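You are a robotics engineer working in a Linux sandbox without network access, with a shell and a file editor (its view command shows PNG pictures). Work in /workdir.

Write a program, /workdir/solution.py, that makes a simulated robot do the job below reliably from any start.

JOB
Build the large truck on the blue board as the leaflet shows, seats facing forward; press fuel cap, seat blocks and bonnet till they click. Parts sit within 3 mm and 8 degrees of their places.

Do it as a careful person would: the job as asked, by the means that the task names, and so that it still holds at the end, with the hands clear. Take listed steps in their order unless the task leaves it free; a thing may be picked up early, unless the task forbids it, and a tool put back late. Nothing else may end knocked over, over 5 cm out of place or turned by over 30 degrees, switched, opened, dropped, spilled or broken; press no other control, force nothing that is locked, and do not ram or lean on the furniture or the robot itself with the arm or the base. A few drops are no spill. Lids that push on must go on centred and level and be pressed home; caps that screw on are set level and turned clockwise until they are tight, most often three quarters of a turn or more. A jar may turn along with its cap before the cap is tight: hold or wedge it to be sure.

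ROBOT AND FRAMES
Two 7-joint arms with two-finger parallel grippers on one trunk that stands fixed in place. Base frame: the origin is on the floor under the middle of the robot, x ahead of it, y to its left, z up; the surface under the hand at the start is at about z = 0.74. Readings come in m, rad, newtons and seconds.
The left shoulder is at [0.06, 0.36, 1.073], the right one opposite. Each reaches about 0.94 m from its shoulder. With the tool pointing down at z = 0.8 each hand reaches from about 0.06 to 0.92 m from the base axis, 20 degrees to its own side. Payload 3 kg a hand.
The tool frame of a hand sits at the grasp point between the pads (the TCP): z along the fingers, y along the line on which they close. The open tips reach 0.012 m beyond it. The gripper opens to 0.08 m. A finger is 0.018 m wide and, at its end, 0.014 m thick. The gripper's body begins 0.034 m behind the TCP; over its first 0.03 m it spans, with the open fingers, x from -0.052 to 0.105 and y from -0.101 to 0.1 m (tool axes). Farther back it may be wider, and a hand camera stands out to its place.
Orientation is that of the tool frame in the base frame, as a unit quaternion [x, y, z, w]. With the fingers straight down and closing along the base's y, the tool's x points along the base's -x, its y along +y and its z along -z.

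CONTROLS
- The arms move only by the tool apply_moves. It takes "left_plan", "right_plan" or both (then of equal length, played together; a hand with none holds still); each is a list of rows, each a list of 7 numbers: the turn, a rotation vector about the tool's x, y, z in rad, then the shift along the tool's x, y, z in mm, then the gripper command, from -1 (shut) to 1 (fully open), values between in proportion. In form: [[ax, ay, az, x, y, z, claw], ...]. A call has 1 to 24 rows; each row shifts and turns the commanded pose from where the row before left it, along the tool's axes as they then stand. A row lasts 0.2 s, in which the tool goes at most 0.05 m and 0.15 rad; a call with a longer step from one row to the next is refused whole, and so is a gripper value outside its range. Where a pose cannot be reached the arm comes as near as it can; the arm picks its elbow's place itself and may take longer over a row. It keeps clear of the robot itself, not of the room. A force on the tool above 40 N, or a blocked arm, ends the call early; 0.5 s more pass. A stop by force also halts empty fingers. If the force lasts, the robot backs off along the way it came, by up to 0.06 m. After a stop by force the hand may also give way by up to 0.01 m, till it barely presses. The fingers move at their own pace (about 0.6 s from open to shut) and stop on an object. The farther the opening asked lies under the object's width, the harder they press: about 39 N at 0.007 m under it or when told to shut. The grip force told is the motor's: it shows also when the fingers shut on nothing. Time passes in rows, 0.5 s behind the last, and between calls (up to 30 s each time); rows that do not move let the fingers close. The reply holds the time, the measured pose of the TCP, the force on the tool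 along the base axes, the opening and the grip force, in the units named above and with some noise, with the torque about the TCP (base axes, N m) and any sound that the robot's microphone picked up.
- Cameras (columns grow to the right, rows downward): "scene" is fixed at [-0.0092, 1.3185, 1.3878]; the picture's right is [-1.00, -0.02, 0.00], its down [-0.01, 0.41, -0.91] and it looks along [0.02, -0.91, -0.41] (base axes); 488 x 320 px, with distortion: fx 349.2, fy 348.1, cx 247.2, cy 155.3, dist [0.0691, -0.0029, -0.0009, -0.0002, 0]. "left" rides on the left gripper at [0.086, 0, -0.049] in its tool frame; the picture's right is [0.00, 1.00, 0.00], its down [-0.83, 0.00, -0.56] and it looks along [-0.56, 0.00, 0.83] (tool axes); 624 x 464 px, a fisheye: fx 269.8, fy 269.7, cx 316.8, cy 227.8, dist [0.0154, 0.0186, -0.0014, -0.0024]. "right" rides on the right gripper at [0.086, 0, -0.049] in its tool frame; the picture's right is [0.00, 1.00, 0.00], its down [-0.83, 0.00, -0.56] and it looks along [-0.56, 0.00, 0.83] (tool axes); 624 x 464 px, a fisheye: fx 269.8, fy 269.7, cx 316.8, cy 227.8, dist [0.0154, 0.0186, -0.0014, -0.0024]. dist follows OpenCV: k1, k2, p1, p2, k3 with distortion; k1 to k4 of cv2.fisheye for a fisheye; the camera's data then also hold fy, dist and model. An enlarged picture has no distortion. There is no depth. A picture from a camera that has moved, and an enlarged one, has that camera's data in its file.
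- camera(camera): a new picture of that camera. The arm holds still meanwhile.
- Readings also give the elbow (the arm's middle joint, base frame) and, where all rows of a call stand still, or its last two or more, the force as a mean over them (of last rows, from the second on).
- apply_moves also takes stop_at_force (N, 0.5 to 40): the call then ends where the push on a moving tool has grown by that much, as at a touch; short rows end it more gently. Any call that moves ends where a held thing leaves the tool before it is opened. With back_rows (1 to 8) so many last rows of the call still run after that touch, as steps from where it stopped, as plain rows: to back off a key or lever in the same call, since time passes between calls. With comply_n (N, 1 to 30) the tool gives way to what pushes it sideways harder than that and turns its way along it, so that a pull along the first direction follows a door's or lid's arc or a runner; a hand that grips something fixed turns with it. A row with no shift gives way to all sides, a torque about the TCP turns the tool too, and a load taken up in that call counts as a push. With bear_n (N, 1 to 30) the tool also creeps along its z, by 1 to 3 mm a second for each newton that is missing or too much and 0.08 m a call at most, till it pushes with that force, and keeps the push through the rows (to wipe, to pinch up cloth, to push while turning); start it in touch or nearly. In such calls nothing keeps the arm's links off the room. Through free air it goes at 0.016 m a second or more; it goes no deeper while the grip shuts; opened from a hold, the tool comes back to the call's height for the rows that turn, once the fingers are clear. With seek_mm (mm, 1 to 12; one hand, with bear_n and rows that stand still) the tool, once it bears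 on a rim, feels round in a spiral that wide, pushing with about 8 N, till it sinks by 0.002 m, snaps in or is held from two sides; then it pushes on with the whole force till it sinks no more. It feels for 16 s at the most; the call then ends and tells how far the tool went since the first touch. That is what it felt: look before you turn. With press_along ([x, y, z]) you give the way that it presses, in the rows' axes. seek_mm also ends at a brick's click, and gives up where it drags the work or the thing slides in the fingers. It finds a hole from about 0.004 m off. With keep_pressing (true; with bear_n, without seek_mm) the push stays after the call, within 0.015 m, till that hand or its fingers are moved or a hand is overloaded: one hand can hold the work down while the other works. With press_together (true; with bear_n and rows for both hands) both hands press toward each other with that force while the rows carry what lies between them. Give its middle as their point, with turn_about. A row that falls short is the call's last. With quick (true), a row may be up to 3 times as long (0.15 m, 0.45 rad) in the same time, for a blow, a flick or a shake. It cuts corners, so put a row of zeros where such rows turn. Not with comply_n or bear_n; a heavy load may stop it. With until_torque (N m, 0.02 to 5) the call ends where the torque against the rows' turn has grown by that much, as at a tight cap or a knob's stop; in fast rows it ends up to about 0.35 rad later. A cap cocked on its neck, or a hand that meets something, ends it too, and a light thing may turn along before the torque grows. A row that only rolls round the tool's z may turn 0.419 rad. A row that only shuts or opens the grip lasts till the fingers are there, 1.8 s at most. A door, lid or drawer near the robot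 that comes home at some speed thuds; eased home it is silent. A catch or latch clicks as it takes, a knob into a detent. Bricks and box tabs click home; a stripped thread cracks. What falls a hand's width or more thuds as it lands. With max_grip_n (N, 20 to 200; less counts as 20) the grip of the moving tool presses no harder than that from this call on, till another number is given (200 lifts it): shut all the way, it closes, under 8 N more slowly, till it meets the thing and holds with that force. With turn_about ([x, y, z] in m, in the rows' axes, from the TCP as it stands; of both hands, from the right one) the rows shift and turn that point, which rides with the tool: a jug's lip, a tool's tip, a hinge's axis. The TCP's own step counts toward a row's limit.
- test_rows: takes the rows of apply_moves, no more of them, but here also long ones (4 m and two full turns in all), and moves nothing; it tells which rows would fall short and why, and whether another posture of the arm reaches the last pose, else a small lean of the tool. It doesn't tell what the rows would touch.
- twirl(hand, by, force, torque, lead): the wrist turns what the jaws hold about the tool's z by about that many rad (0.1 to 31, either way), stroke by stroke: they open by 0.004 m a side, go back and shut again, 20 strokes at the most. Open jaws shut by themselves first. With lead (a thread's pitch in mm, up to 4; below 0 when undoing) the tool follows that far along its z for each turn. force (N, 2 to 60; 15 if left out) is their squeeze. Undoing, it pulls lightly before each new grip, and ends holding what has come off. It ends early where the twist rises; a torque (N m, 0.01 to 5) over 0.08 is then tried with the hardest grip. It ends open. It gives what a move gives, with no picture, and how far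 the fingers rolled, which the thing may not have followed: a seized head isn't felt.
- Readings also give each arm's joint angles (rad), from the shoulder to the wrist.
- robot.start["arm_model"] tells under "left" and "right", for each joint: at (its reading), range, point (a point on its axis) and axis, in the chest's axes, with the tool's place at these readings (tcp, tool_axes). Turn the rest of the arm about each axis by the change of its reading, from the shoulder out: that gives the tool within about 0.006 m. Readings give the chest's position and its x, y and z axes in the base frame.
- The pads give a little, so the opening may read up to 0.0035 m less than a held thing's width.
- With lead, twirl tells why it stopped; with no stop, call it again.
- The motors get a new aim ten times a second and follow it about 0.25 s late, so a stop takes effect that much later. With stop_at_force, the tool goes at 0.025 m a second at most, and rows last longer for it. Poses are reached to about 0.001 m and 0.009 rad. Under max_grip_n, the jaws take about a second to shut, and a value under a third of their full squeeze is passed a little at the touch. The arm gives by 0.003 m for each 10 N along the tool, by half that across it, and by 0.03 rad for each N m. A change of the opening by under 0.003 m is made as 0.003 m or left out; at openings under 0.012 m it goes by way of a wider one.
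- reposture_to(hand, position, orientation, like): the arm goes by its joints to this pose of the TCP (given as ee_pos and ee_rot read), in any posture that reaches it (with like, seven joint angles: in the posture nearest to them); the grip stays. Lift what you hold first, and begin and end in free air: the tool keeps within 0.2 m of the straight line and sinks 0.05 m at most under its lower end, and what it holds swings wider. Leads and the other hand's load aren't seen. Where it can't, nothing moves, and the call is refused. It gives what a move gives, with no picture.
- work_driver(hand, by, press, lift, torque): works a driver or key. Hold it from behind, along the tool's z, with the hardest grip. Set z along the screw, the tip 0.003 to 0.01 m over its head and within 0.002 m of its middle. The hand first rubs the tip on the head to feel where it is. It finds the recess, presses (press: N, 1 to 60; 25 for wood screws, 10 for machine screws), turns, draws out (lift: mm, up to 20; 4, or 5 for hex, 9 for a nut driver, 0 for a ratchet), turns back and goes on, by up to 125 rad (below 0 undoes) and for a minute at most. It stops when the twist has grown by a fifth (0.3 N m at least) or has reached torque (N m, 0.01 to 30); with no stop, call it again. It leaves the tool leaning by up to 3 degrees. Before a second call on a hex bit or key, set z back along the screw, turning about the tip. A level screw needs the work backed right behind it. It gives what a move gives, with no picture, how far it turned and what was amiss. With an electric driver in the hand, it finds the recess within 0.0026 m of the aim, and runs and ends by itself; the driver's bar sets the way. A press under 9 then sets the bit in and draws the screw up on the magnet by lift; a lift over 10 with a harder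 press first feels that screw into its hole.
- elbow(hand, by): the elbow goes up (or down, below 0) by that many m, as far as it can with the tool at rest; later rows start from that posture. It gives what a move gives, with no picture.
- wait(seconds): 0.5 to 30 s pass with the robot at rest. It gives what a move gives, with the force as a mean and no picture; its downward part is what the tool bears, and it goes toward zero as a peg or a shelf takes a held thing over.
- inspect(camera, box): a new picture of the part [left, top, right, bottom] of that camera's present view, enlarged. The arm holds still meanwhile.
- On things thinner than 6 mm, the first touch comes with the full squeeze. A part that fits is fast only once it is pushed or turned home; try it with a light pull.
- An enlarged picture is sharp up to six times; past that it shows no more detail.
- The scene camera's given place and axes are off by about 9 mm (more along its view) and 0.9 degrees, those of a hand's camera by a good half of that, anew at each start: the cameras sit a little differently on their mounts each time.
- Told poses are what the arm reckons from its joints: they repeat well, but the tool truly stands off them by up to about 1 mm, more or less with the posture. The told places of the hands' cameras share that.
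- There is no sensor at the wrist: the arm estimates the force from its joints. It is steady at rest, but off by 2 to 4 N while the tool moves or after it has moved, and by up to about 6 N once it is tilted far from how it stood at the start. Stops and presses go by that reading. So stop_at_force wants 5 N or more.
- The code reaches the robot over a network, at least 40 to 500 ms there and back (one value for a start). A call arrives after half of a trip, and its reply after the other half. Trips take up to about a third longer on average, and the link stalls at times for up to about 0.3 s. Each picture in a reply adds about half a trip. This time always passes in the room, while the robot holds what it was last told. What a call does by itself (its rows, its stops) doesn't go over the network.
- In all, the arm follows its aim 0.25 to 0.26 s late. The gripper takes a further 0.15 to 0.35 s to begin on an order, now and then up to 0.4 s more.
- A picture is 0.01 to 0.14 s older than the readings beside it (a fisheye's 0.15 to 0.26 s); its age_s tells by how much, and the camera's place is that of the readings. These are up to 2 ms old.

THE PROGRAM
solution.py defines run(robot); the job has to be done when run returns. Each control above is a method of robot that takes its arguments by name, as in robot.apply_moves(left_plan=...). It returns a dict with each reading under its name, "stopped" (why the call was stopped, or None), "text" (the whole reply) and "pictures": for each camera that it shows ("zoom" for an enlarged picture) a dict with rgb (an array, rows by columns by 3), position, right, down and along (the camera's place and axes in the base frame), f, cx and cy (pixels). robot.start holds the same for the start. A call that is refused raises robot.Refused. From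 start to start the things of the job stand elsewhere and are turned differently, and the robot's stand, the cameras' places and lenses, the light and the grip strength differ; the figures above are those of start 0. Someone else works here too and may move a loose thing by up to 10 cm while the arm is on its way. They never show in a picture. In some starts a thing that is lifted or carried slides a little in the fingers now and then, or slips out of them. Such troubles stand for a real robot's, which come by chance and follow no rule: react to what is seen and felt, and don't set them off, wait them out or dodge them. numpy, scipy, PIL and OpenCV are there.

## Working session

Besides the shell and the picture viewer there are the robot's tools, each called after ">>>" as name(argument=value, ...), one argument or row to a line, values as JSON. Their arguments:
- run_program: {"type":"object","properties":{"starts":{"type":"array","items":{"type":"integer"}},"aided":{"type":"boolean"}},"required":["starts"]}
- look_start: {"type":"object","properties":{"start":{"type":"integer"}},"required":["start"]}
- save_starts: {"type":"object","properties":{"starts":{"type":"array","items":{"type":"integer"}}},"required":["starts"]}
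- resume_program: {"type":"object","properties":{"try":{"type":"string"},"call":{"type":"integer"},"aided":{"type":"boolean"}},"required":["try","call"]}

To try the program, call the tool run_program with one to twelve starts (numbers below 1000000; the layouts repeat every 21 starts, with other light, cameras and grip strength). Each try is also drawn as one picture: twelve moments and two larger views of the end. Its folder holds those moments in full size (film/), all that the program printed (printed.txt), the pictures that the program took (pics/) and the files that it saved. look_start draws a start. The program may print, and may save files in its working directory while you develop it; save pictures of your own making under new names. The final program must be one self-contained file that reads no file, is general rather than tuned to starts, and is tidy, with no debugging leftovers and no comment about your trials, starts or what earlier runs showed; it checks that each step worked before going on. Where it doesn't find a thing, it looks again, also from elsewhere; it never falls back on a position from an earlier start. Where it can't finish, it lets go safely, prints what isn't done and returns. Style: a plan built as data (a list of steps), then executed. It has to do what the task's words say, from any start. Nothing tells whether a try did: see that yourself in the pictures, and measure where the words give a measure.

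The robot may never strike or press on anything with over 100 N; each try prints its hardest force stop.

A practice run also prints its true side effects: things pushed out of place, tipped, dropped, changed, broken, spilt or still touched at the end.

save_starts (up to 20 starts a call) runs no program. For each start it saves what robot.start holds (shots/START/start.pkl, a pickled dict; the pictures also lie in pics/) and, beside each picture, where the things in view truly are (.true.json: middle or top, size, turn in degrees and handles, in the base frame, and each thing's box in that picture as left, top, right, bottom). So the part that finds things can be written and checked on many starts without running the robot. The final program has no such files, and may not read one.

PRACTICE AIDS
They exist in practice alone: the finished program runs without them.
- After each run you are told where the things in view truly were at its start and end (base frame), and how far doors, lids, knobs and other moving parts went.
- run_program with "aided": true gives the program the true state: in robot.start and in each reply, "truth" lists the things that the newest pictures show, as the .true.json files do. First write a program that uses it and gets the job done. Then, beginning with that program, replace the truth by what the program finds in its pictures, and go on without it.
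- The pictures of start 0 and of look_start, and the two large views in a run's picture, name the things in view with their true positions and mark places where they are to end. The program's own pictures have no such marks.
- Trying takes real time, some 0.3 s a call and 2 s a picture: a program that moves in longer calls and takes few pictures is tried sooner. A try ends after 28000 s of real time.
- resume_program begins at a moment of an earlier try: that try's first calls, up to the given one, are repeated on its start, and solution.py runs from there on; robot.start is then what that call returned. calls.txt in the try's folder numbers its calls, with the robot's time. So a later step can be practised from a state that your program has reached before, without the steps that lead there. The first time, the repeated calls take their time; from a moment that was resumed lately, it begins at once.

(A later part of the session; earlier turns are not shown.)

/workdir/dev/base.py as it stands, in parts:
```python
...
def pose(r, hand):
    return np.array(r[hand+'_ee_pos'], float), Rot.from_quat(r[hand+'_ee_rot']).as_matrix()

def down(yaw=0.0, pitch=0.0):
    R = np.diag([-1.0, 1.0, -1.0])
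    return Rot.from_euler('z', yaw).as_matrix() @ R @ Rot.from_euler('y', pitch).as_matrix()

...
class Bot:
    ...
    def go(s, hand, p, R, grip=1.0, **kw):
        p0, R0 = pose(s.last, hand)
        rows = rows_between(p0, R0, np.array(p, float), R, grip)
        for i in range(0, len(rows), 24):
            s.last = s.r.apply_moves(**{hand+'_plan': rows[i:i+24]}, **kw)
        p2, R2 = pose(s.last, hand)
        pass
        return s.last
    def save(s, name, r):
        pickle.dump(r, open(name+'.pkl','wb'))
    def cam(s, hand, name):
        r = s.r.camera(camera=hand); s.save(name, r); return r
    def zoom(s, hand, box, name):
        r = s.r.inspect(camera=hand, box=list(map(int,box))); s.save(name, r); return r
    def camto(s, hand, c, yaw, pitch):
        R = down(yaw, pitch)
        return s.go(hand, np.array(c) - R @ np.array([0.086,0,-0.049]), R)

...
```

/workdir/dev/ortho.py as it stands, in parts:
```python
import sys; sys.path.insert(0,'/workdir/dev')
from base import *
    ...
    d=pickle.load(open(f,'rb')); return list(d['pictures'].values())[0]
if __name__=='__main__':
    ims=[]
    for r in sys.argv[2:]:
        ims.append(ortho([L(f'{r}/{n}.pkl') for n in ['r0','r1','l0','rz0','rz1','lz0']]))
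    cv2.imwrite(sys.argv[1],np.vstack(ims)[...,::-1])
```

View /tmp/a.png

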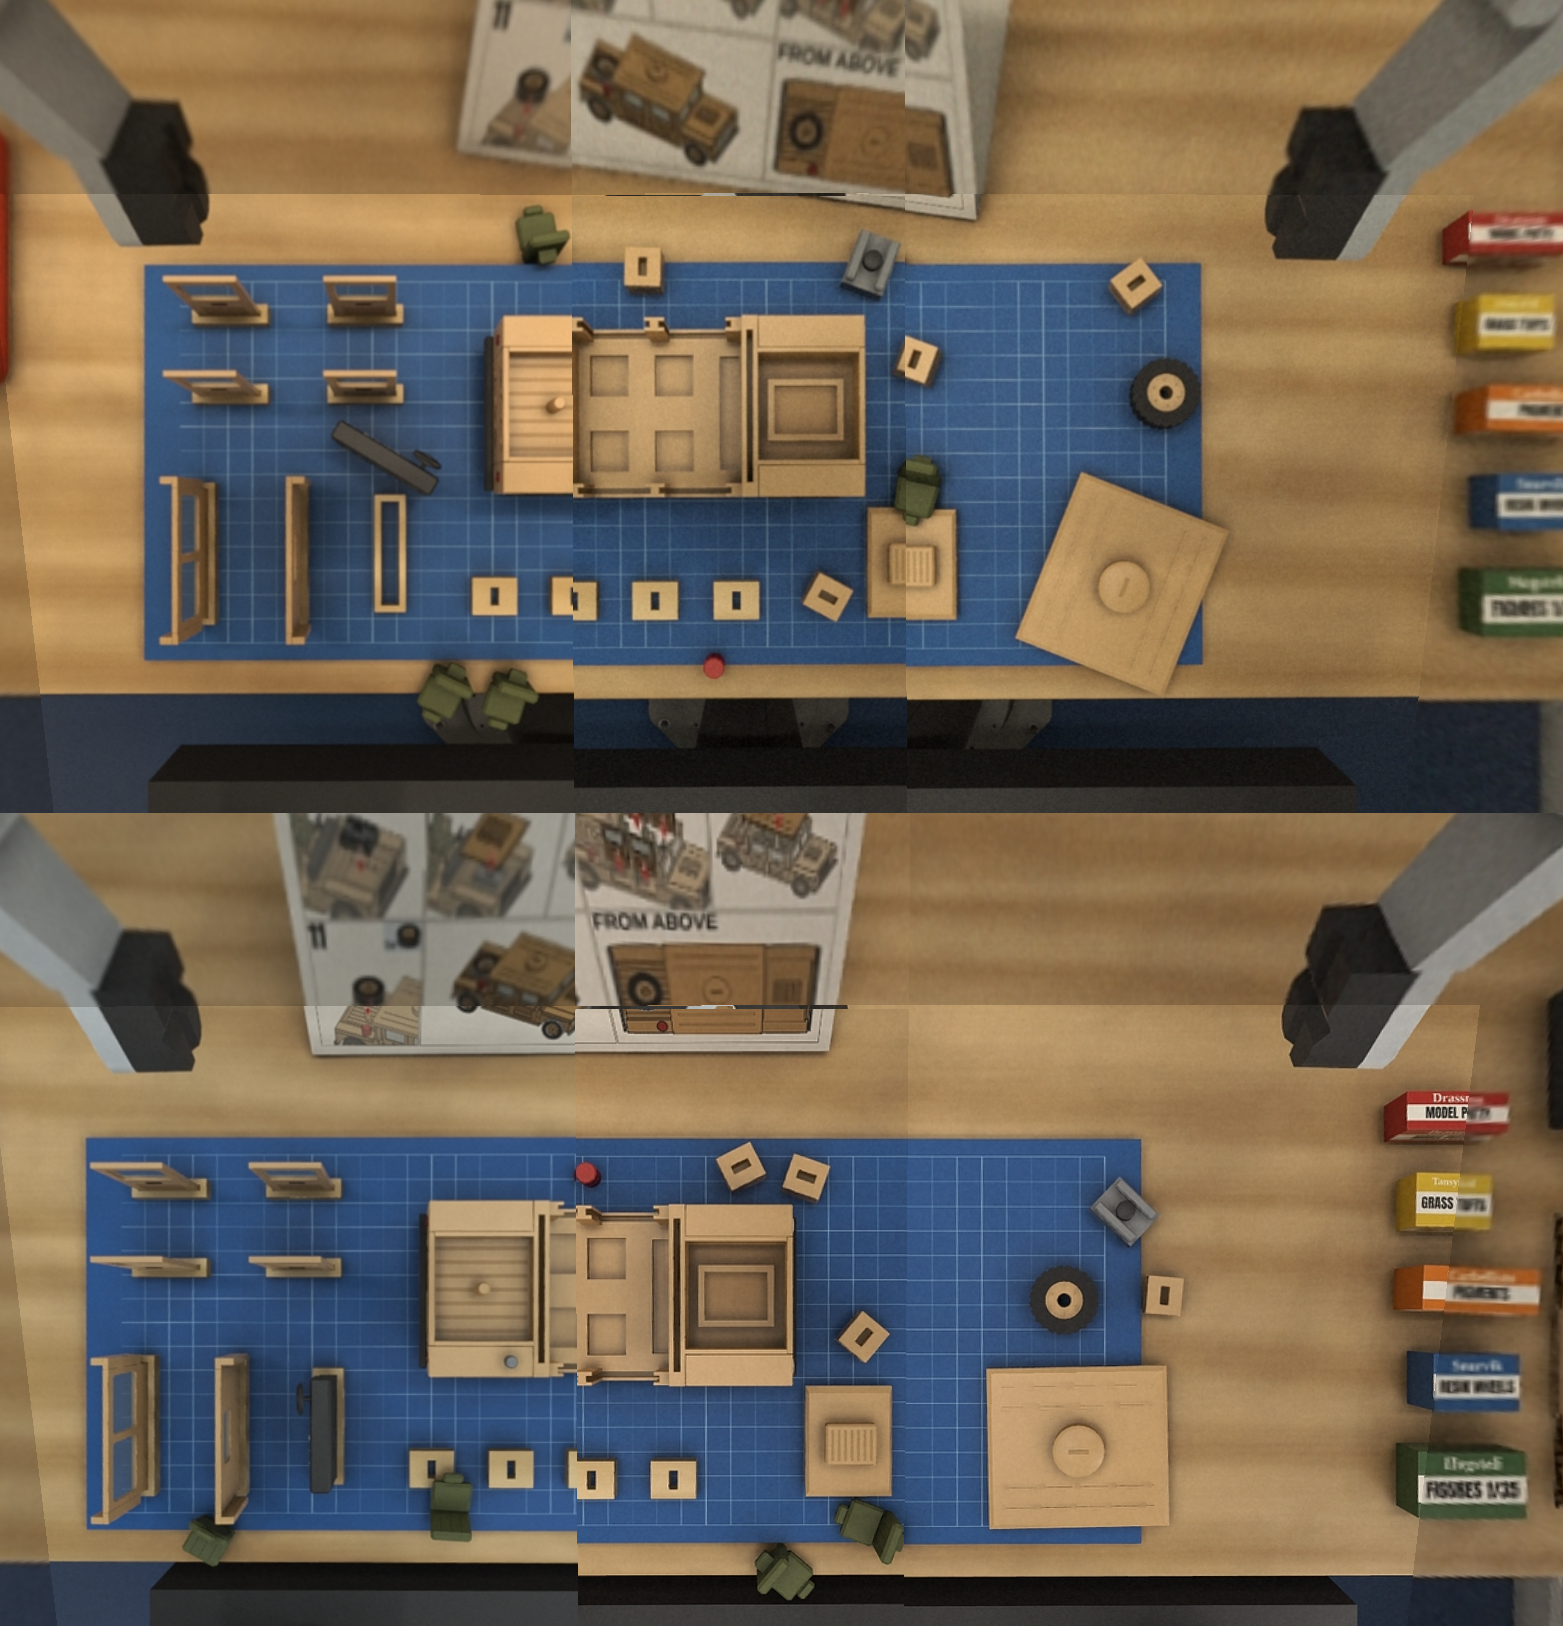

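View /tmp/b.png

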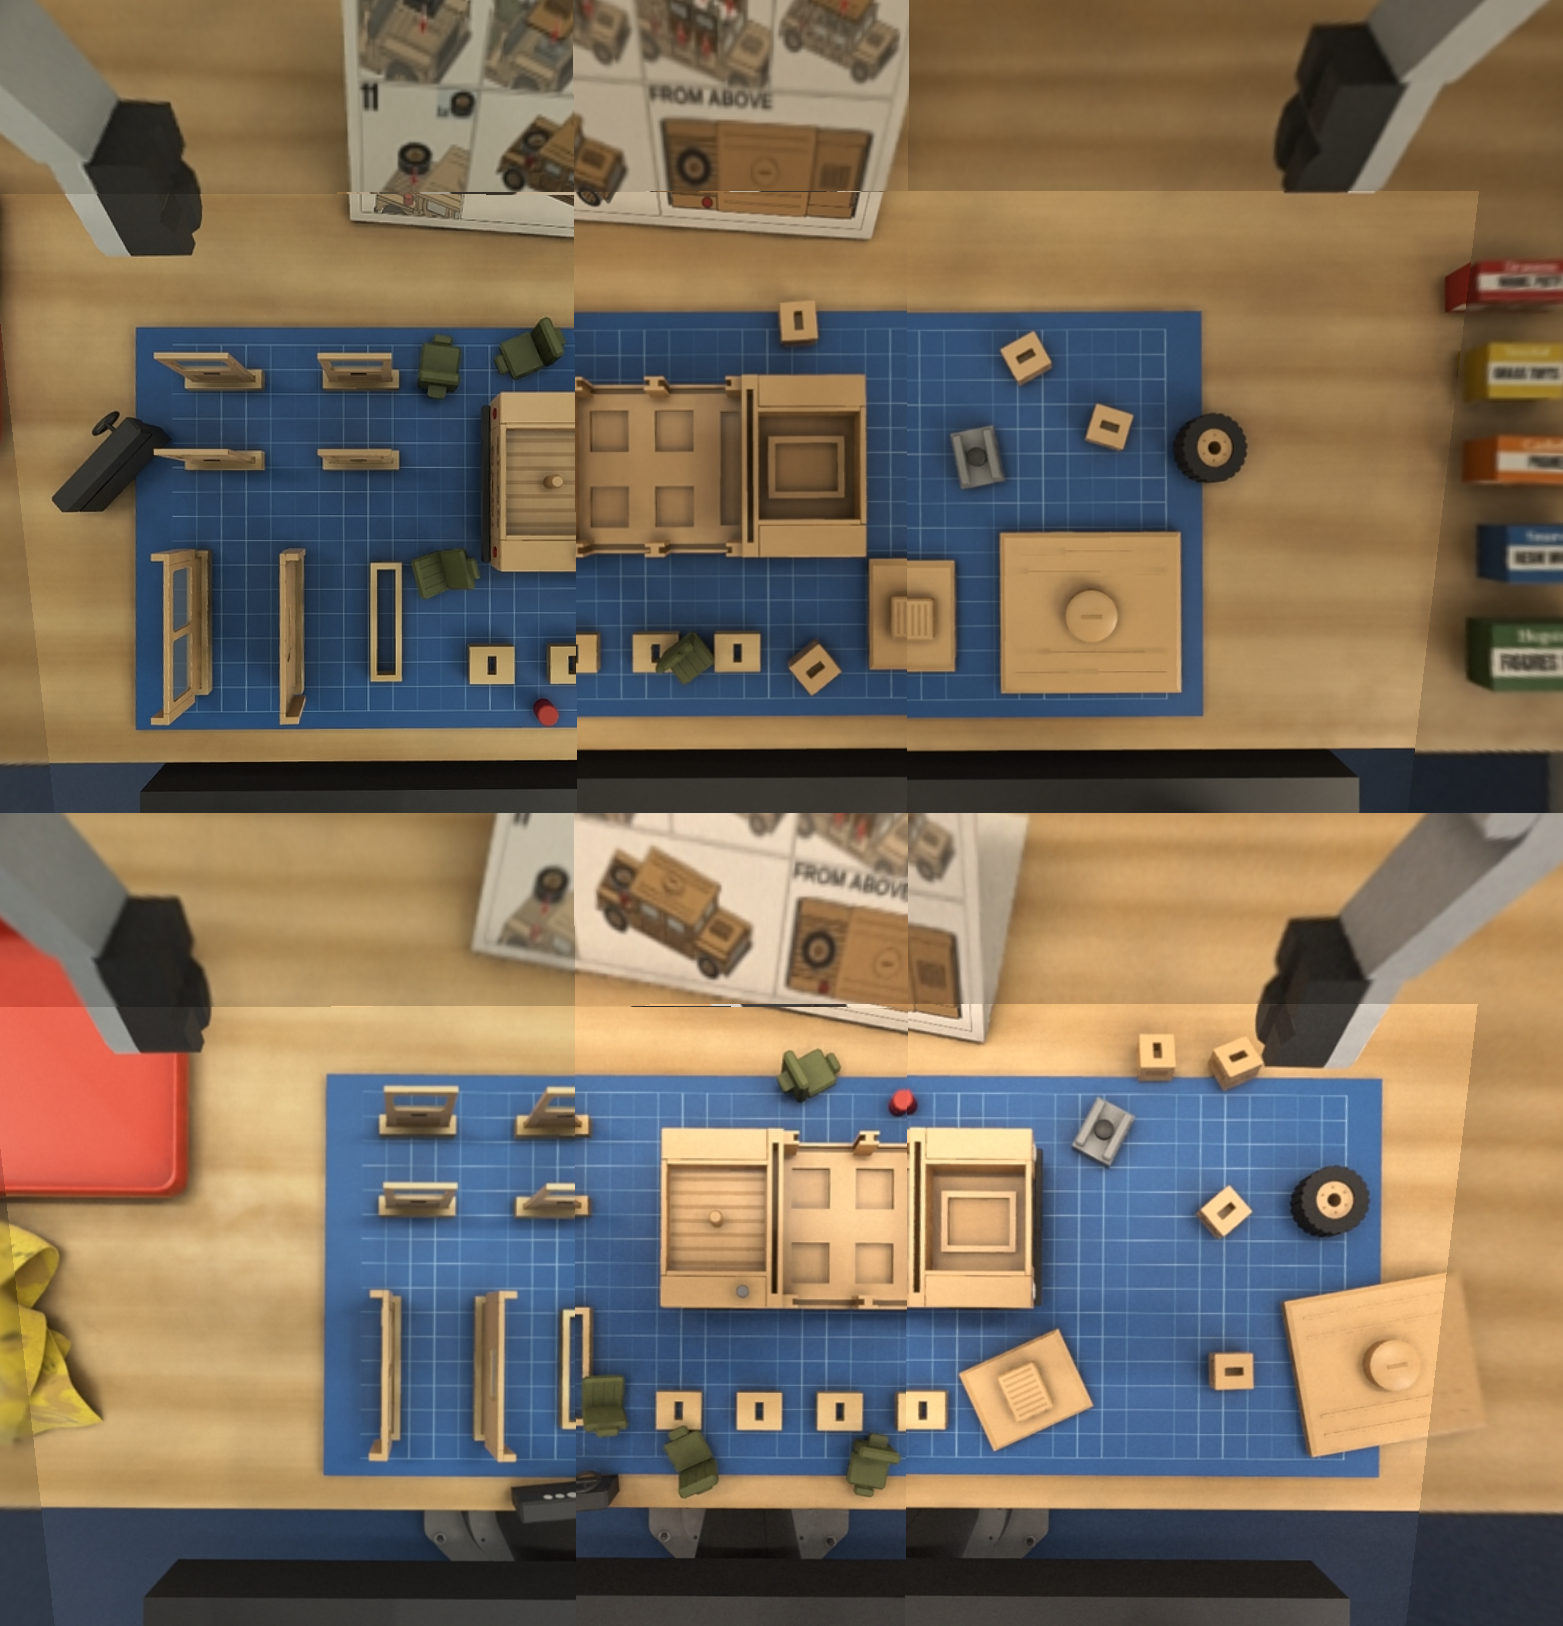

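View /tmp/c.png

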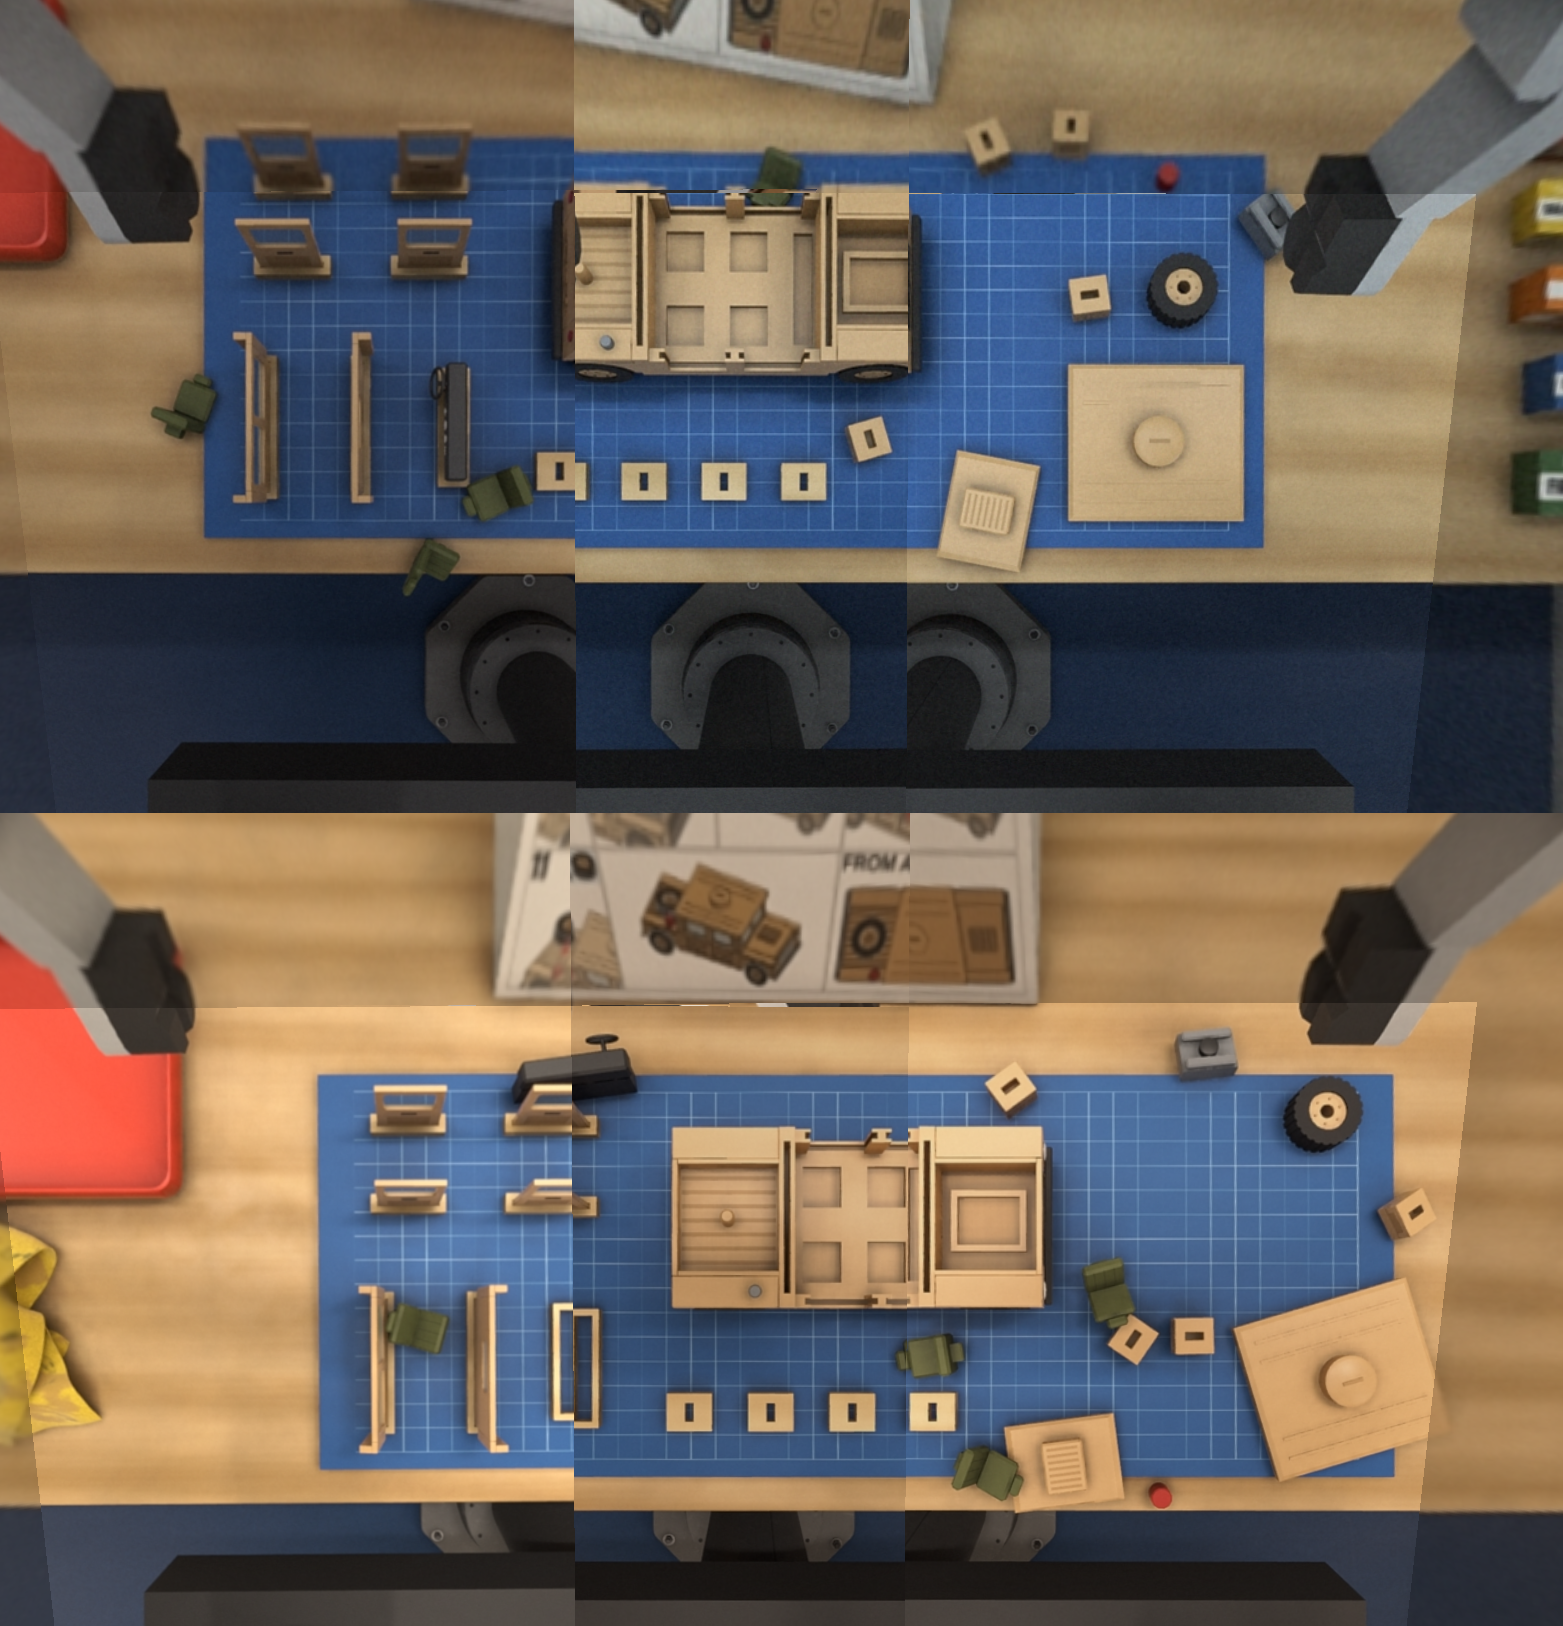

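```bash
cd /workdir; cat >> dev/base.py <<'EOF'

def look(b, hand, T, d, yaw, th, half, name, off=0.0, fish=False):
    """camera at distance d from T, looking th from the vertical toward heading yaw"""
    yaw, th = np.radians(yaw), np.radians(th)
    v = np.array([np.sin(th)*np.cos(yaw), np.sin(th)*np.sin(yaw), -np.cos(th)])
    c = np.array(T) - d*v
    R = down(yaw, np.radians(34.15+off)-th)
    p = c - R @ np.array([0.086,0,-0.049])
    p0, R0 = pose(b.last, hand)
    y0 = getattr(b, 'yaw'+hand, 0.0)
    n = int(np.ceil(abs(yaw-y0)/1.6))
    if n > 1 or np.linalg.norm(p-p0) > 0.15:
        zz = max(p[2], p0[2], 0.98)
        b.go(hand, [p0[0], p0[1], zz], down(y0))
        for i in range(1, n+1):
            q = p0+(p-p0)*i/n
            b.go(hand, [q[0], q[1], zz], down(y0+(yaw-y0)*i/n))
    setattr(b, 'yaw'+hand, yaw)
    b.go(hand, p, R)
    b.last = b.r.wait(seconds=0.6)
    if fish: b.cam(hand, 'f_'+name)
    v0 = 228+270*np.radians(off)
    b.zoom(hand, [317-half, v0-half, 317+half, v0+half], name)
    p2, R2 = pose(b.last, hand)
    if np.linalg.norm(p2-p) > 0.003: print(name, 'short', np.round(p2-p,3))
EOF
cat dev/base.py > solution.py; cat >> solution.py <<'EOF'

def run(robot):
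    b = Bot(robot)
    b.camto('left', [0.35, 0.6, 1.15], 0, 0.0)
    C = np.array([0.465, 0.06, 0.78])
    for yaw in (0, 90, 180, -80):
        look(b, 'right', C, 0.36, yaw, 10, 130, f'cal_{yaw}_10', off=-8, fish=True)
        look(b, 'right', C, 0.30, yaw, 40, 110, f'cal_{yaw}_40', off=-5)
        for k, dy in enumerate((-0.09, 0.0, 0.10)):
            if yaw in (0, 180) or k == 1:
                look(b, 'right', C+[0,dy,0], 0.22, yaw, 35, 85, f't{k}_{yaw}_35')
            if yaw == 0:
                look(b, 'right', C+[0,dy,0], 0.25, yaw, 0, 75, f't{k}_{yaw}_0')
                look(b, 'right', C+[0,dy,0], 0.25, yaw, 65, 75, f't{k}_{yaw}_65')
    for nm, T, h, d in [('roof',[0.323,-0.284,0.755],95,0.26), ('tyre',[0.547,-0.196,0.755],50,0.2), ('eng',[0.571,-0.311,0.754],45,0.2), ('blk',[0.483,-0.302,0.754],45,0.2),
                  ('bon',[0.28,-0.09,0.755],80,0.22), ('cap',[0.27,0.101,0.752],45,0.2), ('seat',[0.573,0.12,0.76],50,0.2), ('stand',[0.31,0.05,0.755],70,0.22)]:
        for yaw, th in ((0,0),(0,45),(90,60),(180,45)):
            if nm in ('bon','cap','stand') and (yaw,th)==(0,45): th=25
            if nm == 'seat' and yaw == 180: th = 20
            look(b, 'right', T, d, yaw, th, h, f'{nm}_{yaw}_{th}')
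EOF
```

```text
(no output)
```

>>> run_program(
  starts=[0],
)

```text
start 0: the program ran to its end; ended at 265 s after 202 calls; force stops 0; side effects: none; picture: runs/006_start0/film.png
truly, at the start (base frame, m): black dashboard middle [0.261, 0.241, 0.772], turned 14.0 degrees; green truck seat middle [0.38, 0.478, 0.76], turned 30.0 degrees; green truck seat middle [0.348, 0.263, 0.766], turned -98.0 degrees; green truck seat middle [0.273, -0.137, 0.766], turned -77.0 degrees; green truck seat middle [0.573, 0.12, 0.76], turned 94.0 degrees; grey engine block middle [0.571, -0.311, 0.754], turned 76.0 degrees; truck windscreen middle [0.355, 0.446, 0.774], turned -90.0 degrees; cab back panel middle [0.355, 0.359, 0.774], turned -90.0 degrees; cab door panel middle [0.55, 0.42, 0.781], turned -90.0 degrees; cab door panel middle [0.55, 0.31, 0.781], turned -90.0 degrees; cab door panel middle [0.485, 0.42, 0.781], turned -90.0 degrees; cab door panel middle [0.485, 0.31, 0.781], turned -90.0 degrees; cab roof middle [0.323, -0.284, 0.756], turned -78.0 degrees; large spare tyre middle [0.547, -0.196, 0.755], turned -86.0 degrees; red fuel cap middle [0.27, 0.101, 0.752], turned 36.0 degrees; slotted seat block middle [0.483, -0.302, 0.754], turned -72.0 degrees
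truly, at the end (base frame, m): black dashboard middle [0.261, 0.241, 0.772], turned 14.0 degrees; green truck seat middle [0.38, 0.478, 0.76], turned 30.0 degrees; green truck seat middle [0.348, 0.263, 0.766], turned -98.0 degrees; green truck seat middle [0.273, -0.137, 0.766], turned -77.0 degrees; green truck seat middle [0.573, 0.12, 0.76], turned 94.0 degrees; grey engine block middle [0.571, -0.311, 0.754], turned 76.0 degrees; truck windscreen middle [0.355, 0.446, 0.774], turned -90.0 degrees; cab back panel middle [0.355, 0.359, 0.774], turned -90.0 degrees; cab door panel middle [0.55, 0.42, 0.781], turned -90.0 degrees; cab door panel middle [0.55, 0.31, 0.781], turned -90.0 degrees; cab door panel middle [0.485, 0.42, 0.781], turned -90.0 degrees; cab door panel middle [0.485, 0.31, 0.781], turned -90.0 degrees; cab roof middle [0.323, -0.284, 0.756], turned -78.0 degrees; large spare tyre middle [0.547, -0.196, 0.755], turned -86.0 degrees; red fuel cap middle [0.27, 0.101, 0.752], turned 36.0 degrees; slotted seat block middle [0.587, -0.05, 0.754], turned 89.0 degrees
roof_0_45 short [0.052 0.001 0.007]
roof_90_60 short [-0.035  0.116  0.032]
bon_90_60 short [-0.003  0.024  0.008]
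seat_0_0 short [-0.001 -0.001  0.033]
```

```bash
cd /workdir; cat > dev/sheet.py <<'EOF'
import sys; sys.path.insert(0,'/workdir/dev')
import numpy as np, cv2, pickle
def sheet(out, ims, cols=None, sc=1.0, names=None):
    ims=[cv2.resize(i,None,fx=sc,fy=sc,interpolation=cv2.INTER_CUBIC if sc>1 else cv2.INTER_AREA) if sc!=1 else i.copy() for i in ims]
    h=max(i.shape[0] for i in ims); w=max(i.shape[1] for i in ims); n=len(ims)
    cols=cols or (1 if n==1 else 2 if n<=4 else 3 if n<=9 else 4)
    S=np.zeros(((n+cols-1)//cols*h,cols*w,3),np.uint8)
    for k,i in enumerate(ims):
        if names: cv2.putText(i,names[k],(4,14),0,0.5,(255,255,0),1)
        S[k//cols*h:k//cols*h+i.shape[0],k%cols*w:k%cols*w+i.shape[1]]=i
    cv2.imwrite(out,S[...,::-1])
def L(f):
    d=pickle.load(open(f,'rb')); return list(d['pictures'].values())[0]
if __name__=='__main__':
    r=sys.argv[3]
    sheet(sys.argv[1],[np.ascontiguousarray(L(f'{r}/{n}.pkl')['rgb'][::-1,::-1]) for n in sys.argv[4:]],sc=float(sys.argv[2]),names=sys.argv[4:])
EOF
python3 dev/sheet.py /tmp/a.png 0.85 runs/006_start0 t2_0_0 t1_0_0 t0_0_0 t2_0_35 t1_0_35 t0_0_35 t2_0_65 t1_0_65 t0_0_65
```

```text
(no output)
```

View /tmp/a.png

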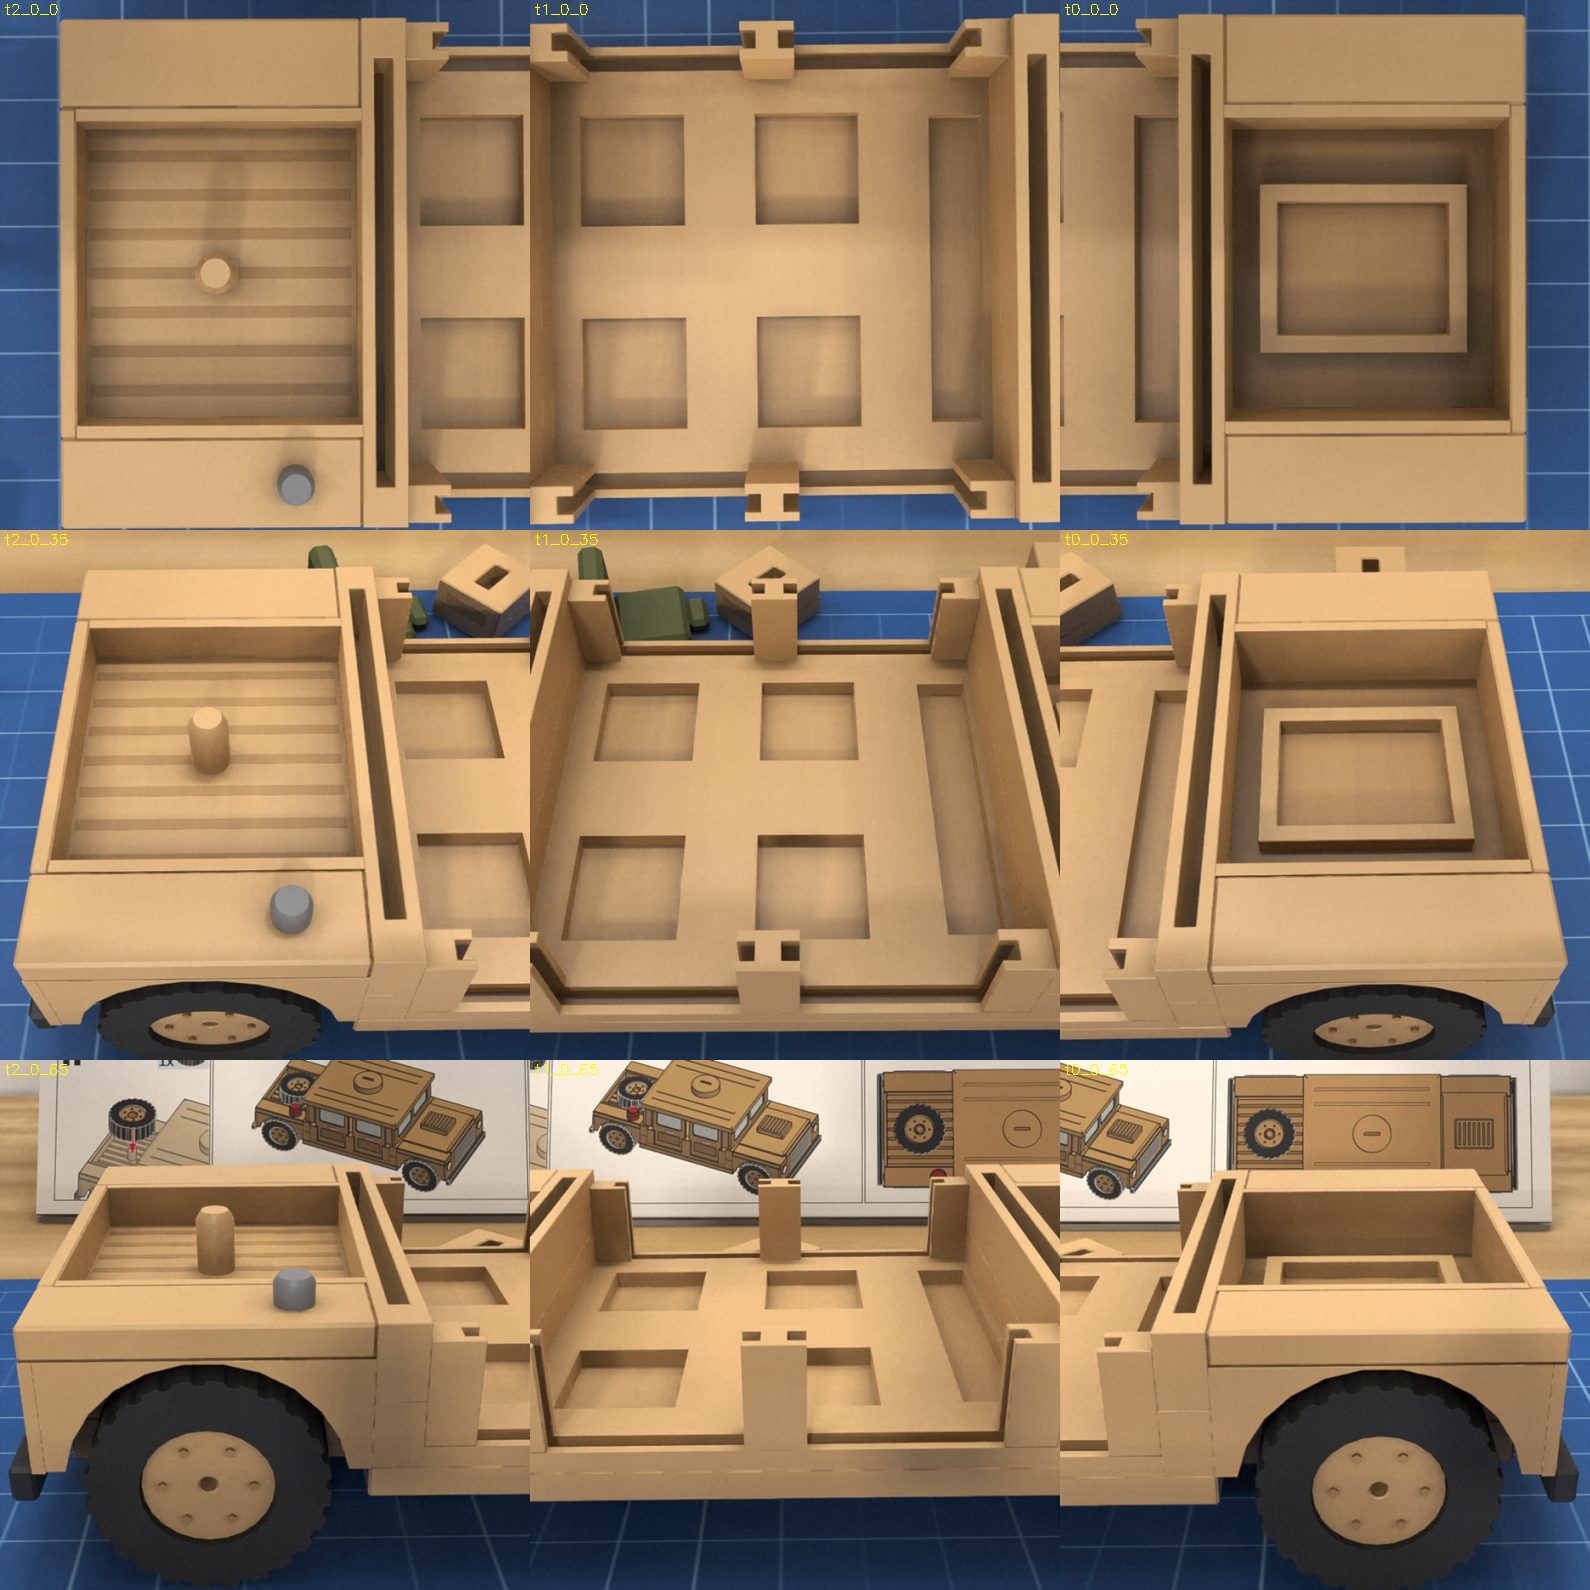

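```bash
cd /workdir; python3 dev/sheet.py /tmp/a.png 0.62 runs/006_start0 roof_0_0 roof_0_45 roof_180_45 tyre_0_45 eng_0_0 eng_0_45 eng_90_60 blk_90_60 bon_0_0 bon_90_60 bon_180_45 cap_90_60 seat_0_0 seat_0_45 seat_90_60 stand_90_60
```

```text
(no output)
```

View /tmp/a.png

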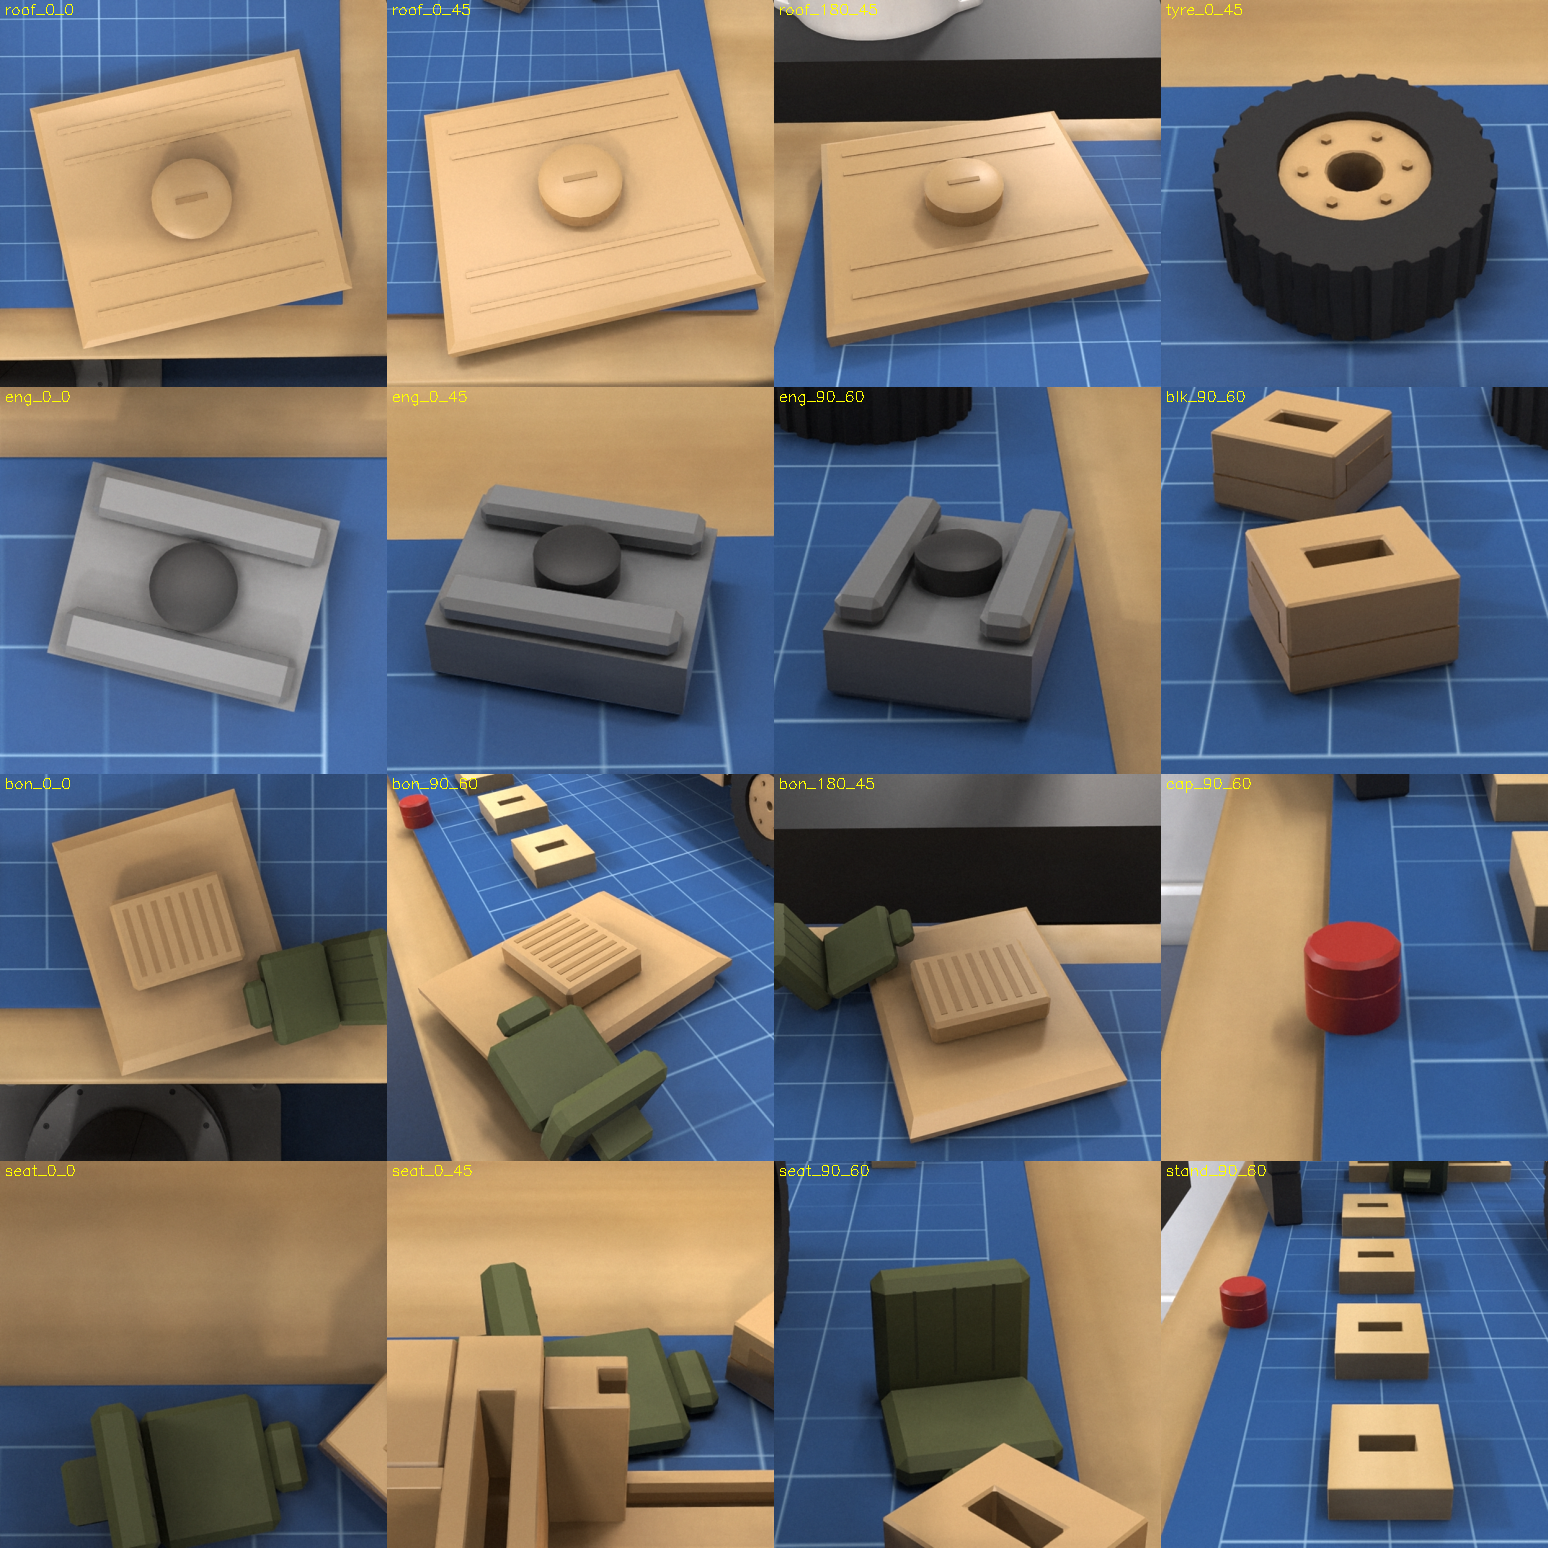

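```bash
cd /workdir; cat > dev/cal0.py <<'EOF'
import sys; sys.path.insert(0,'/workdir/dev')
from base import *
from sheet import *
from scipy.optimize import least_squares
import glob, os
class Cam:
    def __init__(s,p,corr=np.zeros(6)):
        s.p=p; s.rgb=p['rgb']; s.f=p['f']; s.c0=np.array([p['cx'],p['cy']])
        R=np.stack([p['right'],p['down'],p['along']],1); u,_,v=np.linalg.svd(R); s.R0=u@v; s.t0=np.array(p['position'])
        s.set(corr)
    def set(s,corr):
        s.R=s.R0@Rot.from_rotvec(corr[3:]).as_matrix(); s.t=s.t0+s.R0@corr[:3]; return s
    def proj(s,P):
        q=(P-s.t)@s.R; return s.c0+s.f*q[...,:2]/q[...,2:]
    def ray(s,uv):
        uv=np.asarray(uv,float); d=np.concatenate([(uv-s.c0)/s.f,np.ones(uv.shape[:-1]+(1,))],-1)@s.R.T
        return d/np.linalg.norm(d,axis=-1,keepdims=True)
def sift_cal(cams):
    sift=cv2.SIFT_create(contrastThreshold=0.02)
    F=[sift.detectAndCompute(cv2.cvtColor(c.rgb,cv2.COLOR_RGB2GRAY),None) for c in cams]
    M=[]
    for i in range(len(cams)):
        for j in range(i):
            m=cv2.BFMatcher().knnMatch(F[i][1],F[j][1],k=2)
            m=[a for a,b in m if a.distance<0.75*b.distance]
            if len(m)<4: continue
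            M.append((i,j,np.array([F[i][0][a.queryIdx].pt for a in m]),np.array([F[j][0][a.trainIdx].pt for a in m])))
    def res(x):
        for c in cams: c.set(x)
        o=[]
        for i,j,a,b in M:
            n=np.cross(cams[i].ray(a),cams[j].ray(b)); n/=np.linalg.norm(n,axis=1,keepdims=True)
            o.append(n@(cams[i].t-cams[j].t)*1000)
        return np.concatenate(o)
    x=np.zeros(6)
    for s in (8,3,1,0.4):
        x=least_squares(res,x,loss='cauchy',f_scale=s,x_scale=0.001).x
    r=res(x); print(len(r),(abs(r)<1).sum(),np.round(x*1000,2))
    return x
if __name__=='__main__':
    r='runs/006_start0'
    cams=[Cam(L(f)) for f in sorted(glob.glob(r+'/cal_*.pkl')+glob.glob(r+'/t1_*.pkl'))]
    x=sift_cal(cams); np.save('dev/x0.npy',x)
    ims=[]
    for n in ['cal_0_10','cal_180_10']:
        c=Cam(L(f'{r}/{n}.pkl'),x)
        X,Y=np.meshgrid(np.arange(0.62,0.26,-0.0005),np.arange(0.28,-0.16,-0.0005),indexing='ij')
        uv=c.proj(np.stack([X,Y,X*0+0.745],-1)).astype(np.float32)
        im=cv2.remap(c.rgb,uv[...,0],uv[...,1],cv2.INTER_LINEAR); ims.append(im)
        f=im.astype(float); blue=cv2.erode((cv2.blur(f[...,2]-f[...,0],(5,5))>25).astype(np.uint8),np.ones((5,5)))
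        rid=(f[...,0]-cv2.medianBlur(im[...,0].copy(),11))*blue
        from scipy.signal import find_peaks
        a=rid.sum(1); print('x',np.round(X[find_peaks(a,height=a.max()*0.15,distance=10)[0],0]*1000,1))
        a=rid.sum(0); print('y',np.round(Y[0,find_peaks(a,height=a.max()*0.15,distance=10)[0]]*1000,1))
EOF
python3 dev/cal0.py; cat runs/006_start0/pics/006_zoom.json runs/006_start0/pics/005_right.json
```

```text
8434 1356 [-2.1000e-01 -3.4260e+01  3.0591e+02  2.9283e+02 -3.0120e+01  1.3000e+01]
x [476.5 464.  452.  441.5 433.  426.5 416.5 410.  404.5]
y [109.5 104.   98.5  93.5  88.   79.5  70.   64.5  59.5  54.5  45.   40.
  35.   25.5  16.5   9. ]
x [503.5 498.5 485.  479.  467.  462.  454.5 447.  440. ]
y [112.  102.5  97.   87.5  76.   67.5  59.5  51.   44.   34.5  26.   20.
  11.5]cat: runs/006_start0/pics/006_zoom.json: No such file or directory
cat: runs/006_start0/pics/005_right.json: No such file or directory
```

```bash
cd /workdir; python3 - <<'EOF'
s=open('dev/cal0.py').read()
s=s.replace("""            n=np.cross(cams[i].ray(a),cams[j].ray(b)); n/=np.linalg.norm(n,axis=1,keepdims=True)
            o.append(n@(cams[i].t-cams[j].t)*1000)
        return np.concatenate(o)""","""            t=cams[i].t-cams[j].t; n=np.cross(cams[i].ray(a),t); n/=np.linalg.norm(n,axis=1,keepdims=True)
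            o.append((n*cams[j].ray(b)).sum(1)*300)
        return np.concatenate(o)""")
s=s.replace("""    for s in (8,3,1,0.4):
        x=least_squares(res,x,loss='cauchy',f_scale=s,x_scale=0.001).x""","""    keep=abs(res(x))<12
    for s in (3,1,0.4,0.2):
        x=least_squares(lambda x:res(x)[keep],x,loss='cauchy',f_scale=s,x_scale=0.001,bounds=(-0.03,0.03)).x""")
open('dev/cal0.py','w').write(s)
EOF
python3 dev/cal0.py; python3 -c "
import sys; sys.path.insert(0,'dev')
from sheet import *
for n in ['f_cal_0_10','cal_0_10']: print({k:v for k,v in L('runs/006_start0/%s.pkl'%n).items() if k!='rgb'})"
```

```text
8434 1522 [-0.73 -0.24 -2.38 -3.65 -2.41  5.49]
x [580.  560.  540.  520.  500.  480.  459.  440.  399.5 379.5 359.5 339.5
 319.5 299.  279.5]
y [ 264.5  224.5  204.5  184.   164.   104.    84.    64.     4.   -16.
  -36.  -116.  -136.  -156. ]
x [580.5 560.5 540.  521.  501.  481.  461.  441.  420.5 400.5 380.  359.5
 339.5 319.  299.  279. ]
y [ 266.   246.5  226.   206.   185.5  165.   105.5   85.    65.     5.
  -15.   -35.5 -115.  -135.  -155.5]
{'position': array([0.4019, 0.0609, 1.1346]), 'right': array([ 1.6e-03,  1.0e+00, -9.0e-04]), 'down': array([ 0.9502, -0.0013,  0.3115]), 'along': array([ 0.3116, -0.0013, -0.9502]), 'f': 269.8, 'cx': 316.8, 'cy': 227.8, 'fy': 269.7, 'dist': array([ 0.0154,  0.0186, -0.0014, -0.0024]), 'model': 'fisheye', 'age_s': 0.18}
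{'position': array([0.4019, 0.0609, 1.1346]), 'right': array([ 1.6e-03,  1.0e+00, -9.0e-04]), 'down': array([ 0.9502, -0.0012,  0.3115]), 'along': array([ 0.3116, -0.0013, -0.9502]), 'f': 520.3, 'cx': 311.2, 'cy': 413.3, 'age_s': 0.154}
```

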